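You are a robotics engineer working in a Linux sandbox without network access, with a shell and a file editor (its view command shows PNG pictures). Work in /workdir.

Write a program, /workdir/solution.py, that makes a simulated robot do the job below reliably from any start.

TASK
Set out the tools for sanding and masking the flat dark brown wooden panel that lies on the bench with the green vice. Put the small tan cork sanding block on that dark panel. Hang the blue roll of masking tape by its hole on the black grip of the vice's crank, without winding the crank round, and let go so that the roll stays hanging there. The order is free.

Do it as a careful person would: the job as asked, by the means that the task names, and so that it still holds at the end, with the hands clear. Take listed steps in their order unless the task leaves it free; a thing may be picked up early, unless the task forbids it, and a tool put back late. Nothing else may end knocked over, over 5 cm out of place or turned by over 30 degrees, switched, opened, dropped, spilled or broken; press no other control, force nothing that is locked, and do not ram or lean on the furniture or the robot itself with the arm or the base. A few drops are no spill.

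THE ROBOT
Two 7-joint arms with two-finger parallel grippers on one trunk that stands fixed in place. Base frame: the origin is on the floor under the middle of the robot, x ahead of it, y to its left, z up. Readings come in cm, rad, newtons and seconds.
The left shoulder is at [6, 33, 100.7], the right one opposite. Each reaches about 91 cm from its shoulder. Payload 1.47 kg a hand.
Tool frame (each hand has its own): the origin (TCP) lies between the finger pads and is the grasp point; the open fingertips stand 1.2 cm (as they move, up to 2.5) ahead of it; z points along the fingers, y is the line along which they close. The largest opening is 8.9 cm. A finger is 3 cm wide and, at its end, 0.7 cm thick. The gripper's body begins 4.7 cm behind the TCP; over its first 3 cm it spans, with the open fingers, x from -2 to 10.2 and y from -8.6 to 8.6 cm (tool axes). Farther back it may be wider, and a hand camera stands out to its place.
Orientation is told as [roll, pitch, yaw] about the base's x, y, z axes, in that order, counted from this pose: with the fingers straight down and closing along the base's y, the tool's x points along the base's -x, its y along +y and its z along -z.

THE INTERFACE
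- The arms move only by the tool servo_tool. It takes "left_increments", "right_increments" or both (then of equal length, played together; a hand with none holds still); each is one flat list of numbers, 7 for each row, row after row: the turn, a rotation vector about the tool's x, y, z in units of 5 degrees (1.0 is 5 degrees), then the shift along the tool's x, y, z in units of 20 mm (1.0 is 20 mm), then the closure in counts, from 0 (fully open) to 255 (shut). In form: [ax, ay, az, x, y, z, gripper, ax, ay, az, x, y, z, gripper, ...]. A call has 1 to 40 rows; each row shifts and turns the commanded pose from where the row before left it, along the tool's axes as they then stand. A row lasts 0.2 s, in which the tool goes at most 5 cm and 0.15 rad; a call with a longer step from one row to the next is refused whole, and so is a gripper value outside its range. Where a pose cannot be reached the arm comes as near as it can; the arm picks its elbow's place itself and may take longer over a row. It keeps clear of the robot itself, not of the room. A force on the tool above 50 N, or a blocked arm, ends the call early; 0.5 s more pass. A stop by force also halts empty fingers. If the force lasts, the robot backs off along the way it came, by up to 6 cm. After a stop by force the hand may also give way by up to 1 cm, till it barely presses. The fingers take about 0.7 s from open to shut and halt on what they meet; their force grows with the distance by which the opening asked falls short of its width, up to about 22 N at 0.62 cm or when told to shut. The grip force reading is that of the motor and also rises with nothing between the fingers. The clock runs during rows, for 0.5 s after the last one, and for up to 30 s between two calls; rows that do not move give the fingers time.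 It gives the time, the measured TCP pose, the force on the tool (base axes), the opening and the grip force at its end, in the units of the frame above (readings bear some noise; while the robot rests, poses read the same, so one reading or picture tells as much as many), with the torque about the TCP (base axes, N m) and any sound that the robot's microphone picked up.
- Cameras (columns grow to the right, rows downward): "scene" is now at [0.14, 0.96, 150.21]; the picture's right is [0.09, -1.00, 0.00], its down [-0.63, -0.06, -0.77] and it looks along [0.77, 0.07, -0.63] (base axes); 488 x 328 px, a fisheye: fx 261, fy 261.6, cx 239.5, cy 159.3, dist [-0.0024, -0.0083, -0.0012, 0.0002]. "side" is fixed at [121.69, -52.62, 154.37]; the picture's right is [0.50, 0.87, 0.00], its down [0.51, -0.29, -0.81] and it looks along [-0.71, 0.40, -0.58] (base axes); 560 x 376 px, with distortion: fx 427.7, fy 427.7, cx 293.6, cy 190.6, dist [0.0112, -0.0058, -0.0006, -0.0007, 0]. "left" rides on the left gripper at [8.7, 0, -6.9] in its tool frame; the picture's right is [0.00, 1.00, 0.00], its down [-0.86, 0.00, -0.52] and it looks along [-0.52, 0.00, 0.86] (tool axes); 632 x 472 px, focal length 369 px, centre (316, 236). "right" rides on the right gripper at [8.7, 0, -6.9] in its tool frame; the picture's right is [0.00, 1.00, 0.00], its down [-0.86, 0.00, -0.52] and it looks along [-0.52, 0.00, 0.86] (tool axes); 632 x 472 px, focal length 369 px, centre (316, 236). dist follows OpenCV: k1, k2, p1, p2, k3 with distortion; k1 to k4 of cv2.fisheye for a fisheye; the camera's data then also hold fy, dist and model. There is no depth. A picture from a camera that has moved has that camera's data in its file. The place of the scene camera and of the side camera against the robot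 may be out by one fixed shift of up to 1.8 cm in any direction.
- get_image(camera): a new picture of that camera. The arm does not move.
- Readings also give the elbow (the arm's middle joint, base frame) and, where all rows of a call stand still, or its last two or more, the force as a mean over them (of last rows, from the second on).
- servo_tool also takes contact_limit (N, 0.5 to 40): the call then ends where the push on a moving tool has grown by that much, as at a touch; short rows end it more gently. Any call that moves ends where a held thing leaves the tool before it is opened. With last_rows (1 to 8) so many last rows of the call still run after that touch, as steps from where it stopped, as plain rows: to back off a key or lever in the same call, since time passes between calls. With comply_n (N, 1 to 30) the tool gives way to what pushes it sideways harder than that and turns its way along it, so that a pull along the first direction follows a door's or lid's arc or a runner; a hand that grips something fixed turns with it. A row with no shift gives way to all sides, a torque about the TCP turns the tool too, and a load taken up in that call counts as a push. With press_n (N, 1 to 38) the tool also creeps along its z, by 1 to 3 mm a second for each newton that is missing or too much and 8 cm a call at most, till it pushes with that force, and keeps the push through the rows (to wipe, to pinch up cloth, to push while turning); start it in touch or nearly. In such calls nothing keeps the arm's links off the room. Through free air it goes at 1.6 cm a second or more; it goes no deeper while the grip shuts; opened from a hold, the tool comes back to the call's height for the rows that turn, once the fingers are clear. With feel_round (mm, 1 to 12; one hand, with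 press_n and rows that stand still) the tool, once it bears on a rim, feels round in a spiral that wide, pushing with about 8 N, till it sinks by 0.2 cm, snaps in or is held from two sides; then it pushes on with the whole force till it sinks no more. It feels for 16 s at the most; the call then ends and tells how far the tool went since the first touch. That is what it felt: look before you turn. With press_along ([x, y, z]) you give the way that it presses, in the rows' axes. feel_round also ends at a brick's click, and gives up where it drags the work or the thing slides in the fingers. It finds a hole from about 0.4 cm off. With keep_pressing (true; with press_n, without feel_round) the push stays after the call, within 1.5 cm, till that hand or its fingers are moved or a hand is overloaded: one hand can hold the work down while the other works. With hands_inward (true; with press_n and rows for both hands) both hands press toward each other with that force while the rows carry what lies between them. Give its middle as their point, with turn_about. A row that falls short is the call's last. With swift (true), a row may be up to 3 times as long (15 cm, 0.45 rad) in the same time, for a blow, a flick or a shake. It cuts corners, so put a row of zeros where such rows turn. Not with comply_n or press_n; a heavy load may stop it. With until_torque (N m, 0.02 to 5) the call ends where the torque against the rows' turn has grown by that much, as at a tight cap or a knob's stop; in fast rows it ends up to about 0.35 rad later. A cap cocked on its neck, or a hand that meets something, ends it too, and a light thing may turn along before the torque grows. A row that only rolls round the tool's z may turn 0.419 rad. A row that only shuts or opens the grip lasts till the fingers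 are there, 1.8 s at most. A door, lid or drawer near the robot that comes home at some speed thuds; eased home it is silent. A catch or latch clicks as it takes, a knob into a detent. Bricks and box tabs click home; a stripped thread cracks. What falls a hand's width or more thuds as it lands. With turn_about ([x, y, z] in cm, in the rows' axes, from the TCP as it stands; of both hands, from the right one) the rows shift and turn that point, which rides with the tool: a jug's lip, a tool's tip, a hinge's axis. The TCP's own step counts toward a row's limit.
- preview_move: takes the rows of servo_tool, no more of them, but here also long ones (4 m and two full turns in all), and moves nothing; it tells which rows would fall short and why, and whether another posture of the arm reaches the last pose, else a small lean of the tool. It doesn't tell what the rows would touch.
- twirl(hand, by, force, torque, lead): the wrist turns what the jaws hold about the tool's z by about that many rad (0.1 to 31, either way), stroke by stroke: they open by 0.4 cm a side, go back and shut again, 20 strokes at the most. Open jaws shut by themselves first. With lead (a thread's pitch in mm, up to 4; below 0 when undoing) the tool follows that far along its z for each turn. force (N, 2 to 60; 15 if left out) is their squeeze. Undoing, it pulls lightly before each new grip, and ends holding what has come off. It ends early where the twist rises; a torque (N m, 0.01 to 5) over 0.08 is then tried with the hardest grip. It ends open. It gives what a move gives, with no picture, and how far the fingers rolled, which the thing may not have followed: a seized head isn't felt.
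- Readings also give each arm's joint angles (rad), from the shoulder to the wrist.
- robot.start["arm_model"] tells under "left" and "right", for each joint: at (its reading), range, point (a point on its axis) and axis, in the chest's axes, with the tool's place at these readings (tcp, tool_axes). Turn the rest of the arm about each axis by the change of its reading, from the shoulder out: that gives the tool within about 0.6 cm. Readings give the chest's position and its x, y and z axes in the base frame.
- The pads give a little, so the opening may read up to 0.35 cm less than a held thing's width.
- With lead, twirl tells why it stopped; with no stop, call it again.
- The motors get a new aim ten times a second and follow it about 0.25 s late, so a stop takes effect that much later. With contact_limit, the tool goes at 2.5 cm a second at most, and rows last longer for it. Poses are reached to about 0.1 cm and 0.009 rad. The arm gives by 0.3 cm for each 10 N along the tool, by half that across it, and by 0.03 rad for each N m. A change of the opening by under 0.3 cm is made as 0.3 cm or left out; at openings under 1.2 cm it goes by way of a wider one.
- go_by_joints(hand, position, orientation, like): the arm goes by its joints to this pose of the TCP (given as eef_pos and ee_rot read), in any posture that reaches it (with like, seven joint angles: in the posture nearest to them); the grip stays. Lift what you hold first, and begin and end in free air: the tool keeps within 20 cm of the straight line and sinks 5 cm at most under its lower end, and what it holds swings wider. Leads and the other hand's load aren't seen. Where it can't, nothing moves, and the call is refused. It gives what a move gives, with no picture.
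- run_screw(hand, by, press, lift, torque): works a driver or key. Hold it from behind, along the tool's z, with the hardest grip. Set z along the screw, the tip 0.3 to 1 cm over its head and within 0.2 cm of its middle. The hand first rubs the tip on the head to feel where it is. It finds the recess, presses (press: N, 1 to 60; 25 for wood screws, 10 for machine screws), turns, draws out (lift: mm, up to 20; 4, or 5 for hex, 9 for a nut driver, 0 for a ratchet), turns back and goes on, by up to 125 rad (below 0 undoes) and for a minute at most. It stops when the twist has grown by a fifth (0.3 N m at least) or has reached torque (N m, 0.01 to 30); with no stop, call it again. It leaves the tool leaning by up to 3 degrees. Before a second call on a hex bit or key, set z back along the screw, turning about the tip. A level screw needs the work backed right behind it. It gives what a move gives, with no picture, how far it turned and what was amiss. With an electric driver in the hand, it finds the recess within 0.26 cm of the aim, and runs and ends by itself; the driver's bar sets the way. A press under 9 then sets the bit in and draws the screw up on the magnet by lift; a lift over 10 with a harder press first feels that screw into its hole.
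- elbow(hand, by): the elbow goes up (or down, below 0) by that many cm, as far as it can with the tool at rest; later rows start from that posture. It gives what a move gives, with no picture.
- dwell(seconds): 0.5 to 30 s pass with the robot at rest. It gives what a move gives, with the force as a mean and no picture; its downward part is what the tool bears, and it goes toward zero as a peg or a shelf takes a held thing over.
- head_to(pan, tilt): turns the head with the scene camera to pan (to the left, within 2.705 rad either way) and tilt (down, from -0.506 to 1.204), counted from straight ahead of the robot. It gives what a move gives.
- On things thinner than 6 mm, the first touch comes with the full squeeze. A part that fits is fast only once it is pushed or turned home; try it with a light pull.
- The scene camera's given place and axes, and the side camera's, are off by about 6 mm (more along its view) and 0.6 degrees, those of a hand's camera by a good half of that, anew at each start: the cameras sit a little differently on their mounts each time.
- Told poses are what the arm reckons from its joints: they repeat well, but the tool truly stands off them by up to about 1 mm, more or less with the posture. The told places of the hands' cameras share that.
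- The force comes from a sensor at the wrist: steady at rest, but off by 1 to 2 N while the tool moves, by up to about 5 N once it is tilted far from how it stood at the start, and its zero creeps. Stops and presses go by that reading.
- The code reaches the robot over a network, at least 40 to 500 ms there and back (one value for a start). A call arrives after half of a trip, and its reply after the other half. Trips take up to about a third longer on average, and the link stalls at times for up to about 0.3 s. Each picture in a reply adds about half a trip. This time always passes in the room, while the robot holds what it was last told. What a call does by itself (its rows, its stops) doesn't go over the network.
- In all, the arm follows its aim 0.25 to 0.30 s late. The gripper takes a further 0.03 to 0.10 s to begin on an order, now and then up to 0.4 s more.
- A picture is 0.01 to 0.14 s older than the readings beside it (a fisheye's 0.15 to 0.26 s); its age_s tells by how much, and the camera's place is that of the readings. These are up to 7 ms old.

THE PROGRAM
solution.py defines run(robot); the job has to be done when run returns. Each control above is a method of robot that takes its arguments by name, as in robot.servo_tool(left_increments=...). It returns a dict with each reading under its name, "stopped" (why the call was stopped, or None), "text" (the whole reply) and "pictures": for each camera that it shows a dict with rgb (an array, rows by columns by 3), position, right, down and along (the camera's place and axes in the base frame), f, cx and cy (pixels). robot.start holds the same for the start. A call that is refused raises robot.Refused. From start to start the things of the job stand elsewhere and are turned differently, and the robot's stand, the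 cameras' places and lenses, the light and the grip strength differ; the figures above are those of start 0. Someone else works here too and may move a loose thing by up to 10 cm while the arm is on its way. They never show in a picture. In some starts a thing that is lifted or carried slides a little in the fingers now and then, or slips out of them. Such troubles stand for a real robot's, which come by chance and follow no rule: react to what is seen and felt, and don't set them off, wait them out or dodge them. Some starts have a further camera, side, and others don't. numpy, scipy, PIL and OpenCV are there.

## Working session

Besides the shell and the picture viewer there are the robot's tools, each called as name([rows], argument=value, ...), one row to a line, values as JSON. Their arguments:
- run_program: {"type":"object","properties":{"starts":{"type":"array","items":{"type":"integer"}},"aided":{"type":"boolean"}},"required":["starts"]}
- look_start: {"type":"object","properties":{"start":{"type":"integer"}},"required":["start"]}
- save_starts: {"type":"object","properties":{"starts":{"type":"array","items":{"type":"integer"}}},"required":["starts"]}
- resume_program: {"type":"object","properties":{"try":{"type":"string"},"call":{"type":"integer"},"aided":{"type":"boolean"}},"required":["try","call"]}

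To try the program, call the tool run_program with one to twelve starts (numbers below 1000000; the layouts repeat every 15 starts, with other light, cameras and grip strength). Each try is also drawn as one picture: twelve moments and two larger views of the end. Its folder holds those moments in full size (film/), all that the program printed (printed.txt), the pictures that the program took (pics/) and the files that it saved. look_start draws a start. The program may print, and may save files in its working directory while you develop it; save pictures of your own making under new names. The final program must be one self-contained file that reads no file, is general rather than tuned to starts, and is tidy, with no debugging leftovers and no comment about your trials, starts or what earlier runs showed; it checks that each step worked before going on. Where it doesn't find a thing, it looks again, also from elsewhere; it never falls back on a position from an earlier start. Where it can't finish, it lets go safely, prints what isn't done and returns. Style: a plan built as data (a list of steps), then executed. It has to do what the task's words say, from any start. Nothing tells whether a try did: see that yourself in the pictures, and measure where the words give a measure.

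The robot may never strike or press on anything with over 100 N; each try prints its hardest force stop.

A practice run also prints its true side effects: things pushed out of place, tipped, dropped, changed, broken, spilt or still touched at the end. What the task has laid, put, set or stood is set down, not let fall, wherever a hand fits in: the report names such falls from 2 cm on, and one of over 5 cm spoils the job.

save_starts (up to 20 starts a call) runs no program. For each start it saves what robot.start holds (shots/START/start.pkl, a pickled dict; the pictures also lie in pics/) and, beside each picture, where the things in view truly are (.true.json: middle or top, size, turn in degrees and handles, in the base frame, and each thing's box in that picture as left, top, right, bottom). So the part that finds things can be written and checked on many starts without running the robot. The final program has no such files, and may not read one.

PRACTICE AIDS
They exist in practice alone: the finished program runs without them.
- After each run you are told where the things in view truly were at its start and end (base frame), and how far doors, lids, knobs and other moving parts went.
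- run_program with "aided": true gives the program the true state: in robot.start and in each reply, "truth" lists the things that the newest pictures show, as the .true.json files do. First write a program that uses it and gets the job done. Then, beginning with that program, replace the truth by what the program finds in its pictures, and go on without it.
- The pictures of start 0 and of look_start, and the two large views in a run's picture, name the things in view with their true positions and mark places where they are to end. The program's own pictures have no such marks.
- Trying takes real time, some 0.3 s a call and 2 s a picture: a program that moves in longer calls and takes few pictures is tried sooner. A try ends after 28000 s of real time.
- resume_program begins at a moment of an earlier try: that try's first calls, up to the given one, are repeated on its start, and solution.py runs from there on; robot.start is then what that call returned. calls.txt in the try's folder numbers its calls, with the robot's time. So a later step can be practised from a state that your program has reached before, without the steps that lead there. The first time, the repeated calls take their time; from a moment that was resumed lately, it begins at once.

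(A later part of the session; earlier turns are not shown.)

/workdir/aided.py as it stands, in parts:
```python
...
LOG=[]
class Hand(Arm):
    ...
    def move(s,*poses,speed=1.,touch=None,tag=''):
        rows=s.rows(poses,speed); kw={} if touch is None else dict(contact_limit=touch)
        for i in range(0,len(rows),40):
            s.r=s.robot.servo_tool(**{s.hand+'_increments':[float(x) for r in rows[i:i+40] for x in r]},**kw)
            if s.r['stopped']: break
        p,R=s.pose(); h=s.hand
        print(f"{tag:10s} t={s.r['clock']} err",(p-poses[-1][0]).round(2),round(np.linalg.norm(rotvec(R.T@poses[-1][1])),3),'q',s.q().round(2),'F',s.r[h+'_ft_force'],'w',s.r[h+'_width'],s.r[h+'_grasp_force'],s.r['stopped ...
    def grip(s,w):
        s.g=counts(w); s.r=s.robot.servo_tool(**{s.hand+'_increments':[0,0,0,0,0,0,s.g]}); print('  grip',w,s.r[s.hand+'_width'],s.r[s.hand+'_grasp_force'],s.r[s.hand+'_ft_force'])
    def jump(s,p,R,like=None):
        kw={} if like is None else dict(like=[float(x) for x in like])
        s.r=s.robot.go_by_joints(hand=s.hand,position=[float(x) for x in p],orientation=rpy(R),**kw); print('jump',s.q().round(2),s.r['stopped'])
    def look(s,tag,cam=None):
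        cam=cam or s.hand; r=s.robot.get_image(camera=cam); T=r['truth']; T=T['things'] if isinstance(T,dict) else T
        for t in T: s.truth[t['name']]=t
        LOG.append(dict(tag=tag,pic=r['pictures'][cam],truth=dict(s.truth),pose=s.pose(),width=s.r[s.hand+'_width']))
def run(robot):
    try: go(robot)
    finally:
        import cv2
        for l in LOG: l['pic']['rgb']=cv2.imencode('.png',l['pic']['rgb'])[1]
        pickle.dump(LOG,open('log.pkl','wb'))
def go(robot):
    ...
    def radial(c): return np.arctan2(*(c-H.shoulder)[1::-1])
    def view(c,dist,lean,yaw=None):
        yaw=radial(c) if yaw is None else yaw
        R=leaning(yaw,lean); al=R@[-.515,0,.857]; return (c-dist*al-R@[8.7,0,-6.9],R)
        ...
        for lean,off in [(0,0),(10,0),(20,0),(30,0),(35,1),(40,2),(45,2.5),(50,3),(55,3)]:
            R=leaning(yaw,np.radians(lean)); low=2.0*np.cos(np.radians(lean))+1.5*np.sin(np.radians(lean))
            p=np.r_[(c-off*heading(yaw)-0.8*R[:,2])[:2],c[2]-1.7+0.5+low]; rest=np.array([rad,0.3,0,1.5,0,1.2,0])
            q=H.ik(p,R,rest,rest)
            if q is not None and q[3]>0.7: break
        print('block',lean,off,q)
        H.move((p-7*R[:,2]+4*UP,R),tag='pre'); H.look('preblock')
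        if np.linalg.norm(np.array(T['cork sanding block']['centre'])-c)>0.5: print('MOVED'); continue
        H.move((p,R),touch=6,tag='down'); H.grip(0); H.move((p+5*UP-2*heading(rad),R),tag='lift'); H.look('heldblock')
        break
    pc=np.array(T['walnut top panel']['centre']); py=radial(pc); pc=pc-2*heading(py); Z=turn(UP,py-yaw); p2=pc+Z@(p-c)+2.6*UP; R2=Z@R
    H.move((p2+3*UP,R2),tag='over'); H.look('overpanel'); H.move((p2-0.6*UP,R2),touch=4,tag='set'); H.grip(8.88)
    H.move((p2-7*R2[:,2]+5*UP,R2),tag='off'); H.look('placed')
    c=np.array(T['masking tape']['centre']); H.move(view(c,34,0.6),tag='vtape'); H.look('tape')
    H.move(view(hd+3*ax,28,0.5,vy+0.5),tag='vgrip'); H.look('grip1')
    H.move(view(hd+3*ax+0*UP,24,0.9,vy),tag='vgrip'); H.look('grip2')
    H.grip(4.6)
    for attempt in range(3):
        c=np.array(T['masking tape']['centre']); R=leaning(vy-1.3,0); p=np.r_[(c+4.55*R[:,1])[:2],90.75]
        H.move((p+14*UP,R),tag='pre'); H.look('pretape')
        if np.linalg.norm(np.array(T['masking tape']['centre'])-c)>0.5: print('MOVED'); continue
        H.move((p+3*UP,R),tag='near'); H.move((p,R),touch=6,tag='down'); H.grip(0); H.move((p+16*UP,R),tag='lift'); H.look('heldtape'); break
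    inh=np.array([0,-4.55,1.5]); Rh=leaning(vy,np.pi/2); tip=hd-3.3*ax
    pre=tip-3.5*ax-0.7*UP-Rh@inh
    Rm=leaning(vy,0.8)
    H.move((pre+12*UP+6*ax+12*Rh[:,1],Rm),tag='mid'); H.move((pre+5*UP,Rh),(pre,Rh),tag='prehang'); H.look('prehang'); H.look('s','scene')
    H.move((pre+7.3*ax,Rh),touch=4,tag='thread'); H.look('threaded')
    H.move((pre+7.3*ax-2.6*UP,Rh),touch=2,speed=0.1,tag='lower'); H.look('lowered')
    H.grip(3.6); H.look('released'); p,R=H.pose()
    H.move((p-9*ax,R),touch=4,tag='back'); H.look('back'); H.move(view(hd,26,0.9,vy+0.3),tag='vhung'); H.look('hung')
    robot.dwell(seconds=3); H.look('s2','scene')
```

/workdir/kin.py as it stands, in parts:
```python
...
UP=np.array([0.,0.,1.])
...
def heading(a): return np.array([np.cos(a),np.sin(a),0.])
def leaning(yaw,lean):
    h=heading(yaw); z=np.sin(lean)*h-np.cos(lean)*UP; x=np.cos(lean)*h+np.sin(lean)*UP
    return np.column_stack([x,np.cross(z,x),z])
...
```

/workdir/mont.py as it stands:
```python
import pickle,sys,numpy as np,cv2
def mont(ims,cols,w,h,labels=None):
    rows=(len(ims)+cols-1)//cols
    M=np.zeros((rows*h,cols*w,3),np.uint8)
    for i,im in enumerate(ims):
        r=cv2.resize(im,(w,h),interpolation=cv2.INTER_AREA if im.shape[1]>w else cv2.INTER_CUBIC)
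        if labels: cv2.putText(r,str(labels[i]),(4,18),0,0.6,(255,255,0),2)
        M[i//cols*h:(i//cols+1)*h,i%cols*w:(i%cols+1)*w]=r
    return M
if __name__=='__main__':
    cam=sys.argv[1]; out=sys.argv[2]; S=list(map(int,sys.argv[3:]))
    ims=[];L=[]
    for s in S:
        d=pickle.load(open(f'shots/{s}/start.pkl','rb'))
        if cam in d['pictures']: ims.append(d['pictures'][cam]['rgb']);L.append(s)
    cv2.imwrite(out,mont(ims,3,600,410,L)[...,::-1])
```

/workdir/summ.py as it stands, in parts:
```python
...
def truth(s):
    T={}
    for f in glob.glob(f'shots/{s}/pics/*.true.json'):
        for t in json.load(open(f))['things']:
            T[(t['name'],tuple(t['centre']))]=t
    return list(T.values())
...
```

run_program(starts=[1], aided=true)

```text
start 1: the program ran to its end; ended at 108 s after 54 calls; force stops 0; side effects: none; picture: runs/005_start1/film.png
truly, at the start (base frame, cm): cork sanding block middle [79.8, -7.1, 89.7], turned -121.0 degrees; walnut top panel middle [77.4, -30.4, 88.9], turned 76.0 degrees; masking tape middle [59.7, -7.9, 89.2], turned 103.0 degrees; bench vice crank middle [44.9, 20.0, 97.3], turned to 0.0 degrees (shut 0.0, open 2400.0); bench vice jaw middle [52.8, 20.0, 95.4], slid to 0.0 (shut 0.0, open 6.0); wooden dowel middle [53.5, -26.6, 88.7], turned -90.0 degrees; parts bin middle [57.5, -27.3, 91.6], turned -90.0 degrees; wooden dowel middle [57.0, -27.7, 88.7], turned -90.0 degrees; brass spike middle [53.5, -37.7, 89.5], turned -90.0 degrees; wooden dowel middle [60.5, -27.9, 88.7], turned -90.0 degrees; parts bin middle [57.5, -37.8, 91.6], turned -90.0 degrees; brass spike middle [57.0, -37.8, 89.5], turned -90.0 degrees; brass spike middle [60.5, -37.6, 89.5], turned -90.0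 degrees
truly, at the end (base frame, cm): cork sanding block middle [86.8, -4.2, 89.7], turned -110.0 degrees; walnut top panel middle [77.4, -30.4, 88.9], turned 76.0 degrees; masking tape middle [42.4, 20.0, 97.3], turned 90.0 degrees; bench vice crank middle [44.9, 20.0, 97.3], turned to 0.0 degrees (shut 0.0, open 2400.0); bench vice jaw middle [52.8, 20.0, 95.4], slid to 0.0 (shut 0.0, open 6.0)
truly, parts that move: bench vice crank turns from 0 (shut) to 2400 (open) degrees: 0 at the start, 0 to 0 on the way, 0 at the end; bench vice jaw slides from 0 (shut) to 60 (open) mm: 0 at the start, 0 to 0 on the way, 0 at the end; first woofer screw slides from 0 (shut) to 14 (open) mm: 0 at the start, 0 to 0 on the way, 0 at the end; fourth woofer screw slides from 0 (shut) to 14 (open) mm: 0 at the start, 0 to 0 on the way, 0 at the end
[-0.2, -0.6, -0.3] w 0.0 17.6 None []
set        t=43.6 err [ 0.02 -0.01  0.47] 0.002 q [-0.43  0.48  0.49  1.84 -0.58  0.3   0.41] F [0.4, -0.7, 0.0] w 0.0 15.0 stopped in row 3 (right hand): the force on the tool changed by as much as was asked; the commanded pose now lies on the row's line, as far along as the tool got []
  grip 8.88 8.87 0.0 [0.2, -0.5, -0.7]
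off        t=47.5 err [-0.02 -0.06  0.07] 0.002 q [-0.63  0.2   0.7   1.9  -0.26  0.48  0.18] F [0.2, -0.7, -0.2] w 8.87 0.1 None []
vtape      t=51.4 err [0.17 0.1  0.06] 0.004 q [-0.46 -0.32  0.8   2.05  0.39  0.74 -0.26] F [-0.8, -0.5, -0.5] w 8.87 0.2 None []
vgrip      t=55.8 err [-0.02 -0.06  0.05] 0.003 q [-1.21 -0.46  1.9   1.33  0.3   1.17  0.28] F [-0.6, -0.7, 0.0] w 8.87 0.1 None []
vgrip      t=59.5 err [ 0.23 -0.04  0.29] 0.032 q [-0.95 -0.39  2.04  1.63 -0.53  1.    1.38] F [-0.1, -0.7, -0.2] w 8.87 0.1 None []
  grip 4.6 4.59 0.1 [-0.3, -0.8, -0.6]
pre        t=66.6 err [-0.04 -0.05  0.04] 0.004 q [-1.81 -0.45  2.    1.49  0.41  1.46  1.48] F [0.4, 0.3, -0.2] w 4.59 0.1 None []
near       t=69.2 err [-0.01 -0.   -0.02] 0.006 q [-1.79 -0.51  2.06  1.75  0.48  1.18  1.43] F [-0.1, 0.2, -0.3] w 4.59 0.0 None []
down       t=71.2 err [ 0.   -0.04  0.05] 0.008 q [-1.82 -0.53  2.1   1.79  0.51  1.11  1.4 ] F [0.3, 0.3, -0.4] w 4.59 0.1 None []
  grip 0 2.05 20.9 [0.1, 0.2, -0.2]
lift       t=75.8 err [-0.02 -0.01 -0.03] 0.005 q [-1.85 -0.44  2.02  1.42  0.4   1.52  1.5 ] F [0.1, 0.3, -1.1] w 2.05 20.7 None []
mid        t=81.4 err [-0.06 -0.04 -0.13] 0.008 q [-1.12  0.37  2.36  2.09 -1.1   1.24  1.59] F [-0.2, -0.8, -1.4] w 2.05 21.1 None []
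prehang    t=86.4 err [0.01 0.03 0.07] 0.004 q [ 0.45  0.82  1.25  2.11 -2.13  2.12  2.27] F [0.9, -1.4, -1.2] w 2.05 20.1 None []
thread     t=90.8 err [ 0.01 -0.06  0.01] 0.003 q [ 0.33  0.81  1.2   2.07 -2.24  1.96  2.22] F [1.0, -1.5, -1.8] w 1.95 20.9 None []
lower      t=94.3 err [-0.02  0.05  0.64] 0.007 q [ 0.36  0.86  1.17  2.06 -2.26  1.99  2.25] F [1.2, -1.0, 0.0] w 1.95 20.8 stopped in row 12 (right hand): the force on the tool changed by as much as was asked; the commanded pose now lies on the row's line, as far along as the tool got []
  grip 3.6 3.56 0.2 [1.2, -1.0, -0.4]
back       t=100.7 err [ 0.    0.01 -0.04] 0.002 q [ 0.52  0.88  1.22  2.1  -2.13  2.18  2.32] F [1.1, -1.3, -0.7] w 3.56 0.1 None []
vhung      t=103.3 err [-0.73 -1.03 -8.75] 0.409 q [ 0.17  0.97  1.69  2.12 -2.1   2.04  1.96] F [-0.1, -1.3, -1.0] w 3.56 0.1 None []
```

```bash
cd /workdir; head -22 runs/005_start1/printed.txt | cut -c1-220; cat > showlog.py <<'E'
import pickle,sys,cv2
from mont import mont
def load(run):
    L=pickle.load(open(run+'/log.pkl','rb'))
    for l in L: l['pic']['rgb']=cv2.imdecode(l['pic']['rgb'],1)
    return L
if __name__=='__main__':
    L=load(sys.argv[1]); L=[l for l in L if len(sys.argv)<3 or l['tag'] in sys.argv[2:]]
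    cv2.imwrite('v/a.png',mont([l['pic']['rgb'] for l in L],5,380,284,[l['tag'] for l in L])[...,::-1])
E
python3 showlog.py runs/005_start1
```

```text
up         t=1.5 err [-0.03  0.05 -0.04] 0.0 q [ 1.23 -0.44 -0.48  1.59 -0.21  1.94 -2.43] F [0.1, -0.1, -0.1] w 8.87 0.1 None []
up         t=3.9 err [-0.03  0.03 -0.05] 0.002 q [ 0.82 -0.16 -0.18  1.41 -0.03  1.89 -2.51] F [-0.1, -0.1, 0.0] w 8.87 0.0 None []
jump [-1.51 -0.68 -0.02  1.78 -0.03  1.75  0.03] None
jump [-1.51 -0.68 -0.03  1.77 -0.02  1.75  0.03] None
jump [-0.3  -0.5   0.44  2.08  0.45  0.65 -0.31] None
vpanel     t=21.1 err [-0.    0.12  0.01] 0.002 q [-0.48 -0.17  0.53  2.21  0.28  0.18 -0.21] F [0.1, -1.0, 0.0] w 8.87 0.0 None []
vblock     t=24.5 err [-0.05 -0.02  0.06] 0.002 q [-0.28  0.22  0.65  1.86 -0.38  0.26  0.27] F [-0.5, -0.6, -0.2] w 8.87 0.1 None []
block 35 1 [ 0.67085264  0.99628744 -0.40222721  0.93055159 -0.22790108  0.93685898
  1.14670428]
pre        t=28.5 err [-0.03  0.05  0.03] 0.003 q [ 0.41  0.84  0.28  0.87 -0.8   1.24  1.3 ] F [1.0, -0.9, -0.2] w 8.87 0.0 None []
down       t=33.7 err [-0.54  0.41  1.96] 0.016 q [ 0.37  0.94  0.24  0.92 -0.82  1.07  1.35] F [0.6, -1.6, 1.1] w 8.87 0.9 stopped in row 6 (right hand): the force on the tool changed by as much as was asked; the comman
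  grip 0 0.0 17.4 [0.8, -1.2, -0.5]
lift       t=36.9 err [ 0.02  0.02 -0.04] 0.003 q [ 0.36  0.84  0.24  1.01 -0.8   1.09  1.34] F [1.0, -1.0, -0.6] w 0.0 17.4 None []
over       t=40.8 err [0.06 0.05 0.12] 0.008 q [-0.47  0.44  0.55  1.81 -0.53  0.38  0.36] F [-0.2, -0.6, -0.3] w 0.0 17.6 None []
set        t=43.6 err [ 0.02 -0.01  0.47] 0.002 q [-0.43  0.48  0.49  1.84 -0.58  0.3   0.41] F [0.4, -0.7, 0.0] w 0.0 15.0 stopped in row 3 (right hand): the force on the tool changed by as much as was asked; the comman
  grip 8.88 8.87 0.0 [0.2, -0.5, -0.7]
off        t=47.5 err [-0.02 -0.06  0.07] 0.002 q [-0.63  0.2   0.7   1.9  -0.26  0.48  0.18] F [0.2, -0.7, -0.2] w 8.87 0.1 None []
vtape      t=51.4 err [0.17 0.1  0.06] 0.004 q [-0.46 -0.32  0.8   2.05  0.39  0.74 -0.26] F [-0.8, -0.5, -0.5] w 8.87 0.2 None []
vgrip      t=55.8 err [-0.02 -0.06  0.05] 0.003 q [-1.21 -0.46  1.9   1.33  0.3   1.17  0.28] F [-0.6, -0.7, 0.0] w 8.87 0.1 None []
vgrip      t=59.5 err [ 0.23 -0.04  0.29] 0.032 q [-0.95 -0.39  2.04  1.63 -0.53  1.    1.38] F [-0.1, -0.7, -0.2] w 8.87 0.1 None []
  grip 4.6 4.59 0.1 [-0.3, -0.8, -0.6]
pre        t=66.6 err [-0.04 -0.05  0.04] 0.004 q [-1.81 -0.45  2.    1.49  0.41  1.46  1.48] F [0.4, 0.3, -0.2] w 4.59 0.1 None []
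```

View /workdir/v/a.png

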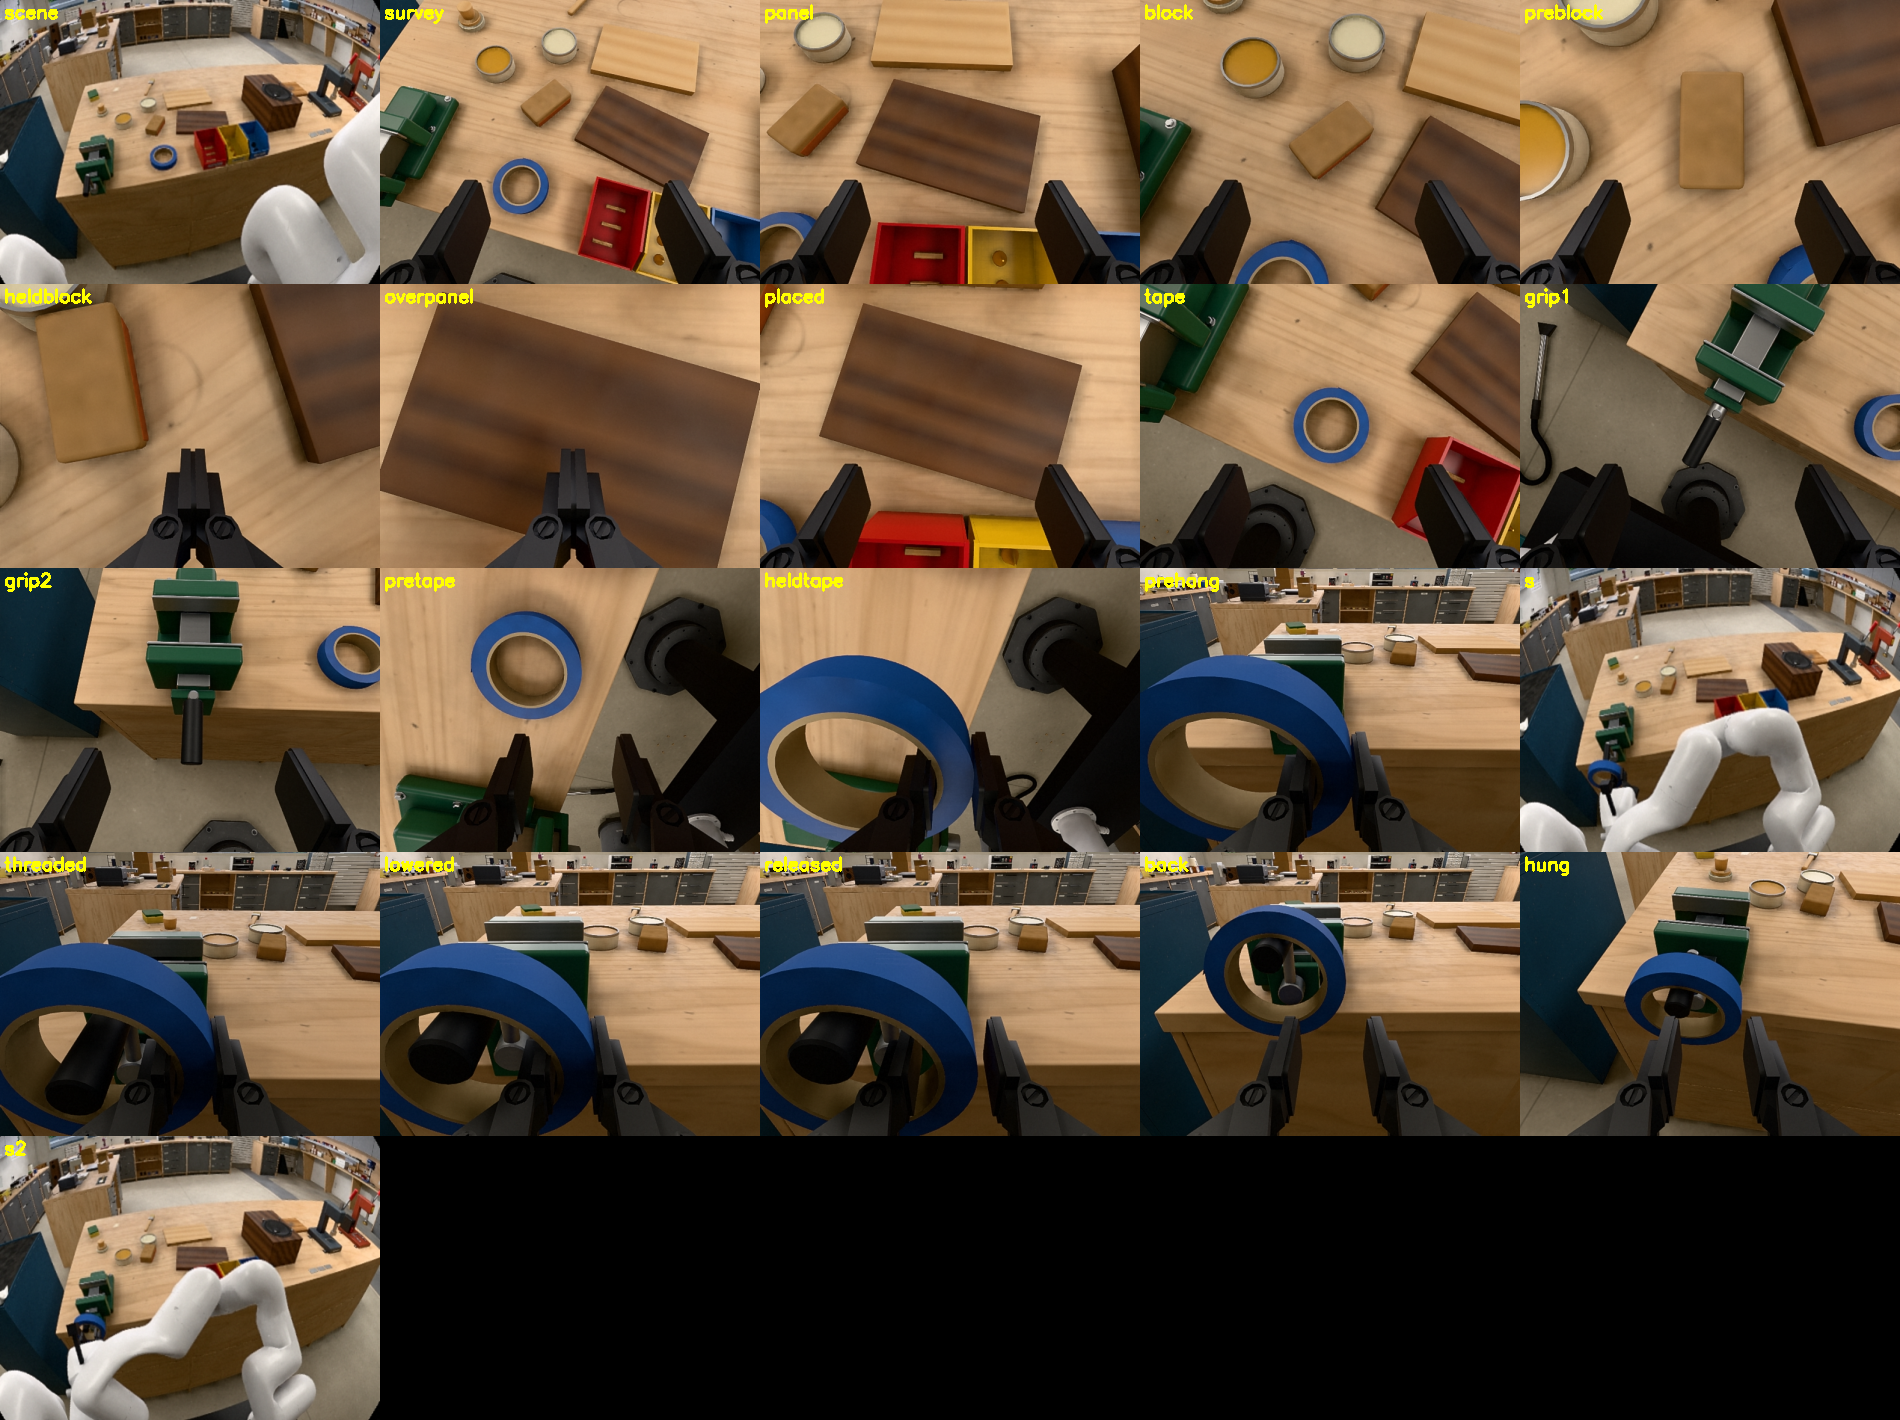

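```bash
cd /workdir; python3 - <<'E'
s=open('aided.py').read()
s=s.replace("""        H.move((p,R),touch=6,tag='down'); H.grip(0); H.move((p+5*UP-2*heading(rad),R),tag='lift'); H.look('heldblock')
        break
""","""        H.move((p-1.5*R[:,2]+3.5*UP,R),touch=5,tag='near'); H.look('nearblock')
        if np.linalg.norm(np.array(T['cork sanding block']['centre'])-c)>0.5: print('MOVED2'); H.move((p-7*R[:,2]+4*UP,R)); continue
        H.move((p,R),touch=6,tag='down'); H.grip(0); H.move((p+5*UP-2*heading(rad),R),tag='lift'); H.look('heldblock')
        if H.r['right_width']>3: break
        print('LOST'); H.grip(8.88); H.move((p-7*R[:,2]+4*UP,R)); H.look('lost')
""")
s=s.replace("H.move((p+3*UP,R),tag='near'); H.move((p,R),touch=6,tag='down'); H.grip(0); H.move((p+16*UP,R),tag='lift'); H.look('heldtape'); break",
"""H.move((p+4*UP,R),tag='near'); H.look('neartape')
        if np.linalg.norm(np.array(T['masking tape']['centre'])-c)>0.5: print('MOVED2'); H.move((p+14*UP,R)); continue
        H.move((p,R),touch=6,tag='down'); H.grip(0); H.move((p+16*UP,R),tag='lift'); H.look('heldtape')
        if H.r['right_width']>1: break
        print('LOST'); H.grip(4.6); H.look('lost')""")
s=s.replace("; H.move(view(hd,26,0.9,vy+0.3),tag='vhung'); H.look('hung')","").replace("; H.look('threaded')","").replace("; H.look('released')","").replace("; H.look('s','scene')","")
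s=s.replace("    robot.dwell(seconds=3); H.look('s2','scene')","    H.move((p-9*ax+15*UP,leaning(vy,1.0)),tag='up'); H.look('hung')")
s=s.replace("H.move(view(c,34,0.6),tag='vtape')","H.jump(*view(c,34,0.6),[radial(c),0,0,1.5,0,1,0])")
s=s.replace("""        LOG.append(""","""        print('   look',tag,[(s.truth[n]['centre'],s.truth[n]['yaw'],s.truth[n]['tilt']) for n in ('cork sanding block','masking tape','walnut top panel')])
        LOG.append(""")
s=s.replace("s.r['stopped'],[k","(s.r['stopped'] or '')[:60],[k")
s=s.replace("pickle.dump(LOG,open('log.pkl','wb'))","pickle.dump(LOG,open('log.pkl','wb')); open('out.txt','w').write(OUT.getvalue())")
s=s.replace("LOG=[]","LOG=[]\nimport io,builtins\nOUT=io.StringIO()\ndef print(*a): builtins.print(*a,file=OUT)")
open('aided.py','w').write(s)
E
cat kin.py aided.py > solution.py
```

```text
(no output)
```

run_program(starts=[0,2,4,5,10,12], aided=true)

```text
start 0: the program ran to its end; ended at 109 s after 57 calls; force stops 0; side effects: foot bin was pushed out of place; spike bin was pushed out of place; dowel bin was pushed out of place; picture: runs/006_start0/film.png
truly, at the start (base frame, cm): cork sanding block middle [56.5, -15.2, 89.7], turned 141.0 degrees; walnut top panel middle [78.0, -39.1, 88.9], turned -90.0 degrees; masking tape middle [70.0, 0.6, 89.2], turned -54.0 degrees; bench vice crank middle [44.9, 15.0, 97.3], turned to 0.0 degrees (shut 0.0, open 2400.0); bench vice jaw middle [52.8, 15.0, 95.4], slid to 0.0 (shut 0.0, open 6.0); wooden dowel middle [53.5, -34.4, 88.7], turned -90.0 degrees; parts bin middle [57.5, -35.1, 91.6], turned -90.0 degrees; wooden dowel middle [57.0, -35.5, 88.7], turned -90.0 degrees; wooden dowel middle [60.5, -35.7, 88.7], turned -90.0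 degrees; brass spike middle [53.5, -45.5, 89.5], turned -90.0 degrees; parts bin middle [57.5, -45.6, 91.6], turned -90.0 degrees; brass spike middle [57.0, -45.6, 89.5], turned -90.0 degrees
truly, at the end (base frame, cm): cork sanding block middle [75.8, -38.8, 91.5], turned 86.0 degrees; walnut top panel middle [78.0, -39.1, 88.9], turned -90.0 degrees; masking tape middle [43.1, 15.0, 97.3], turned 90.0 degrees; bench vice crank middle [44.9, 15.0, 97.3], turned to 0.0 degrees (shut 0.0, open 2400.0); bench vice jaw middle [52.8, 15.0, 95.4], slid to 0.0 (shut 0.0, open 6.0)
truly, parts that move: bench vice crank turns from 0 (shut) to 2400 (open) degrees: 0 at the start, 0 to 0 on the way, 0 at the end; bench vice jaw slides from 0 (shut) to 60 (open) mm: 0 at the start, 0 to 0 on the way, 0 at the end

start 2: the program ran to its end; ended at 102 s after 52 calls; force stops 0; side effects: none; picture: runs/006_start2/film.png
truly, at the start (base frame, cm): cork sanding block middle [87.4, -14.3, 89.7], turned -67.0 degrees; walnut top panel middle [80.2, -37.7, 88.9], turned 87.0 degrees; masking tape middle [65.8, -13.9, 89.2], turned 20.0 degrees; bench vice crank middle [49.9, 10.0, 97.3], turned to 0.0 degrees (shut 0.0, open 2400.0); bench vice jaw middle [57.8, 10.0, 95.4], slid to 0.0 (shut 0.0, open 6.0); wooden dowel middle [58.5, -38.6, 88.7], turned -90.0 degrees; parts bin middle [62.5, -39.3, 91.6], turned -90.0 degrees; wooden dowel middle [62.0, -39.7, 88.7], turned -90.0 degrees
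truly, at the end (base frame, cm): cork sanding block middle [78.2, -37.6, 91.5], turned -94.0 degrees; walnut top panel middle [80.2, -37.7, 88.9], turned 87.0 degrees; masking tape middle [48.1, 10.0, 97.2], turned 90.0 degrees; bench vice crank middle [49.9, 10.0, 97.3], turned to 0.0 degrees (shut 0.0, open 2400.0); bench vice jaw middle [57.8, 10.0, 95.4], slid to 0.0 (shut 0.0, open 6.0)
truly, parts that move: bench vice crank turns from 0 (shut) to 2400 (open) degrees: 0 at the start, 0 to 0 on the way, 0 at the end; bench vice jaw slides from 0 (shut) to 60 (open) mm: 0 at the start, 0 to 0 on the way, 0 at the end

start 4: the program crashed; ended at 13 s after 7 calls; force stops 0; side effects: none; picture: runs/006_start4/film.png
truly, at the start (base frame, cm): cork sanding block middle [65.8, -61.2, 89.7], turned 4.0 degrees; walnut top panel middle [32.5, -84.7, 88.9], turned -124.0 degrees; masking tape middle [52.2, -44.3, 89.2], turned -55.0 degrees; bench vice crank middle [49.4, -21.1, 97.3], turned to 0.0 degrees (shut 0.0, open 2400.0); parts bin middle [30.0, -58.4, 91.6], turned -135.0 degrees; wooden dowel middle [27.7, -55.1, 88.7], turned -135.0 degrees; wooden dowel middle [29.4, -58.3, 88.7], turned -135.0 degrees; wooden dowel middle [31.7, -60.9, 88.7], turned -135.0 degrees; bench vice jaw middle [55.0, -26.7, 95.4], slid to 0.0 (shut 0.0, open 6.0); parts bin middle [22.6, -65.8, 91.6], turned -135.0 degrees; brass spike middle [19.8, -62.9, 89.5], turned -135.0 degrees; brass spike middle [22.2, -65.5, 89.5], turned -135.0 degrees; brass spike middle [24.8, -67.8, 89.5], turned -135.0 degrees; parts bin middle [15.1, -73.3, 91.6], turned -135.0 degrees; rubber foot middle [12.3, -70.4, 88.8], turned -135.0 degrees; rubber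 foot middle [14.4, -73.3, 88.8], turned -135.0 degrees
truly, at the end (base frame, cm): cork sanding block middle [65.8, -61.2, 89.7], turned 4.0 degrees; walnut top panel middle [32.5, -84.7, 88.9], turned -124.0 degrees; masking tape middle [52.2, -44.3, 89.2], turned -55.0 degrees; rubber foot middle [12.3, -70.4, 88.8], turned -135.0 degrees; parts bin middle [15.1, -73.3, 91.6], turned -135.0 degrees; brass spike middle [19.8, -62.9, 89.5], turned -135.0 degrees; parts bin middle [22.6, -65.8, 91.6], turned -135.0 degrees; rubber foot middle [14.4, -73.3, 88.8], turned -135.0 degrees; brass spike middle [22.2, -65.5, 89.5], turned -135.0 degrees; rubber foot middle [17.8, -74.9, 88.8], turned -135.0 degrees; brass spike middle [24.8, -67.8, 89.5], turned -135.0 degrees; first woofer screw middle [6.4, -97.4, 104.3], slid to 0.0 (shut 0.0, open 1.4); parts bin middle [30.0, -58.4, 91.6], turned -135.0 degrees
truly, parts that move: bench vice crank turns from 0 (shut) to 2400 (open) degrees: 0 at the start, 0 to 0 on the way, 0 at the end; bench vice jaw slides from 0 (shut) to 60 (open) mm: 0 at the start, 0 to 0 on the way, 0 at the end; first woofer screw slides from 0 (shut) to 14 (open) mm: 0 at the start, 0 to 0 on the way, 0 at the end
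Traceback (most recent call last):
  File "solution.py", line 89, in run
    try: go(robot)
         ~~^^^^^^^
  File "solution.py", line 108, in go
    p,R=view(mid,50,0.9); H.jump(p,R,[radial(mid),0,0,1.5,0,1,0]); H.look('survey')
                          ~~~~~~^^^^^^^^^^^^^^^^^^^^^^^^^^^^^^^^^
  File "solution.py", line 82, in jump
    s.r=s.robot.go_by_joints(hand=s.hand,position=[float(x) for x in p],orientation=rpy(R),**kw); print('jump',s.q().round(2),s.r['stopped'])
        ~~~~~~~~~~~~~~~~~~~~^^^^^^^^^^^^^^^^^^^^^^^^^^^^^^^^^^^^^^^^^^^^^^^^^^^^^^^^^^^^^^^^^^^^
Refused: it found no way there; nothing moved

start 5: the program ran to its end; ended at 139 s after 72 calls; force stops 0; side effects: none; picture: runs/006_start5/film.png
truly, at the start (base frame, cm): cork sanding block middle [82.1, 2.7, 89.7], turned 79.0 degrees; walnut top panel middle [78.7, -16.8, 88.9], turned 96.0 degrees; masking tape middle [59.2, -3.6, 89.2], turned 62.0 degrees; bench vice crank middle [44.9, 20.0, 97.3], turned to 0.0 degrees (shut 0.0, open 2400.0); bench vice jaw middle [52.8, 20.0, 95.4], slid to 0.0 (shut 0.0, open 6.0); wooden dowel middle [53.5, -17.5, 88.7], turned -90.0 degrees; parts bin middle [57.5, -18.2, 91.6], turned -90.0 degrees; wooden dowel middle [57.0, -18.6, 88.7], turned -90.0 degrees; brass spike middle [53.5, -28.6, 89.5], turned -90.0 degrees; parts bin middle [57.5, -28.7, 91.6], turned -90.0 degrees; brass spike middle [57.0, -28.7, 89.5], turned -90.0 degrees; wooden dowel middle [60.5, -18.8, 88.7], turned -90.0 degrees; brass spike middle [60.5, -28.5, 89.5], turned -90.0 degrees; rubber foot middle [53.5, -39.2, 88.8], turned -90.0 degrees; parts bin middle [57.5, -39.2, 91.6], turned -90.0 degrees; rubber foot middle [57.0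, -39.8, 88.8], turned -90.0 degrees
truly, at the end (base frame, cm): cork sanding block middle [86.1, 6.8, 89.7], turned 75.0 degrees; walnut top panel middle [78.7, -16.8, 88.9], turned 96.0 degrees; masking tape middle [42.5, 20.0, 97.3], turned 90.0 degrees; bench vice crank middle [44.9, 20.0, 97.3], turned to 0.0 degrees (shut 0.0, open 2400.0); bench vice jaw middle [52.8, 20.0, 95.4], slid to 0.0 (shut 0.0, open 6.0); wooden dowel middle [54.3, -18.1, 88.7], turned -87.0 degrees; wooden dowel middle [57.8, -19.0, 88.7], turned -87.0 degrees; parts bin middle [58.3, -18.6, 91.6], turned -87.0 degrees
truly, parts that move: bench vice crank turns from 0 (shut) to 2400 (open) degrees: 0 at the start, 0 to 0 on the way, 0 at the end; bench vice jaw slides from 0 (shut) to 60 (open) mm: 0 at the start, 0 to 0 on the way, 0 at the end

start 10: the program ran to its end; ended at 103 s after 52 calls; force stops 0; side effects: none; picture: runs/006_start10/film.png
truly, at the start (base frame, cm): cork sanding block middle [93.1, -12.4, 89.7], turned 98.0 degrees; walnut top panel middle [77.1, -33.6, 88.9], turned 99.0 degrees; masking tape middle [68.8, -9.4, 89.2], turned -133.0 degrees; bench vice crank middle [44.9, 15.0, 97.3], turned to 0.0 degrees (shut 0.0, open 2400.0); bench vice jaw middle [52.8, 15.0, 95.4], slid to 0.0 (shut 0.0, open 6.0); wooden dowel middle [53.5, -23.7, 88.7], turned -90.0 degrees; parts bin middle [57.5, -24.4, 91.6], turned -90.0 degrees; wooden dowel middle [57.0, -24.8, 88.7], turned -90.0 degrees; brass spike middle [53.5, -34.8, 89.5], turned -90.0 degrees; wooden dowel middle [60.5, -25.0, 88.7], turned -90.0 degrees; parts bin middle [57.5, -34.9, 91.6], turned -90.0 degrees; brass spike middle [57.0, -34.9, 89.5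], turned -90.0 degrees; brass spike middle [60.5, -34.7, 89.5], turned -90.0 degrees
truly, at the end (base frame, cm): cork sanding block middle [75.2, -33.7, 91.5], turned 89.0 degrees; walnut top panel middle [77.1, -33.6, 88.9], turned 99.0 degrees; masking tape middle [43.3, 15.0, 97.2], turned -90.0 degrees; bench vice crank middle [44.9, 15.0, 97.3], turned to 0.0 degrees (shut 0.0, open 2400.0); bench vice jaw middle [52.8, 15.0, 95.4], slid to 0.0 (shut 0.0, open 6.0); wooden dowel middle [53.5, -23.7, 88.7], turned -90.0 degrees
truly, parts that move: bench vice crank turns from 0 (shut) to 2400 (open) degrees: 0 at the start, 0 to 0 on the way, 0 at the end; bench vice jaw slides from 0 (shut) to 60 (open) mm: 0 at the start, 0 to 0 on the way, 0 at the end

start 12: the program ran to its end; ended at 89 s after 59 calls; force stops 0; side effects: masking tape is still touched; picture: runs/006_start12/film.png
truly, at the start (base frame, cm): cork sanding block middle [74.7, 4.2, 89.7], turned 97.0 degrees; walnut top panel middle [77.0, -19.1, 88.9], turned -105.0 degrees; masking tape middle [56.1, 6.7, 89.2], turned -95.0 degrees; bench vice crank middle [44.9, 20.0, 97.3], turned to 0.0 degrees (shut 0.0, open 2400.0); bench vice jaw middle [52.8, 20.0, 95.4], slid to 0.0 (shut 0.0, open 6.0); wooden dowel middle [53.5, -16.2, 88.7], turned -90.0 degrees; parts bin middle [57.5, -16.9, 91.6], turned -90.0 degrees; wooden dowel middle [57.0, -17.3, 88.7], turned -90.0 degrees; wooden dowel middle [60.5, -17.5, 88.7], turned -90.0 degrees; brass spike middle [53.5, -27.3, 89.5], turned -90.0 degrees; parts bin middle [57.5, -27.4, 91.6], turned -90.0 degrees; brass spike middle [57.0, -27.4, 89.5], turned -90.0 degrees; rubber foot middle [53.5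, -37.9, 88.8], turned -90.0 degrees; parts bin middle [57.5, -37.9, 91.6], turned -90.0 degrees; rubber foot middle [57.0, -38.5, 88.8], turned -90.0 degrees
truly, at the end (base frame, cm): cork sanding block middle [75.1, -19.6, 91.5], turned 101.0 degrees; walnut top panel middle [77.0, -19.1, 88.9], turned -105.0 degrees; masking tape middle [30.8, 17.8, 101.2], turned 72.0 degrees; bench vice crank middle [44.9, 20.0, 97.3], turned to 0.0 degrees (shut 0.0, open 2400.0); bench vice jaw middle [52.8, 20.0, 95.4], slid to 0.0 (shut 0.0, open 6.0); wooden dowel middle [53.5, -16.2, 88.7], turned -90.0 degrees; wooden dowel middle [57.0, -17.3, 88.7], turned -90.0 degrees; parts bin middle [57.5, -16.9, 91.6], turned -90.0 degrees
truly, parts that move: bench vice crank turns from 0 (shut) to 2400 (open) degrees: 0 at the start, 0 to 0 on the way, 0 at the end; bench vice jaw slides from 0 (shut) to 60 (open) mm: 0 at the start, 0 to 0 on the way, 0 at the end
```

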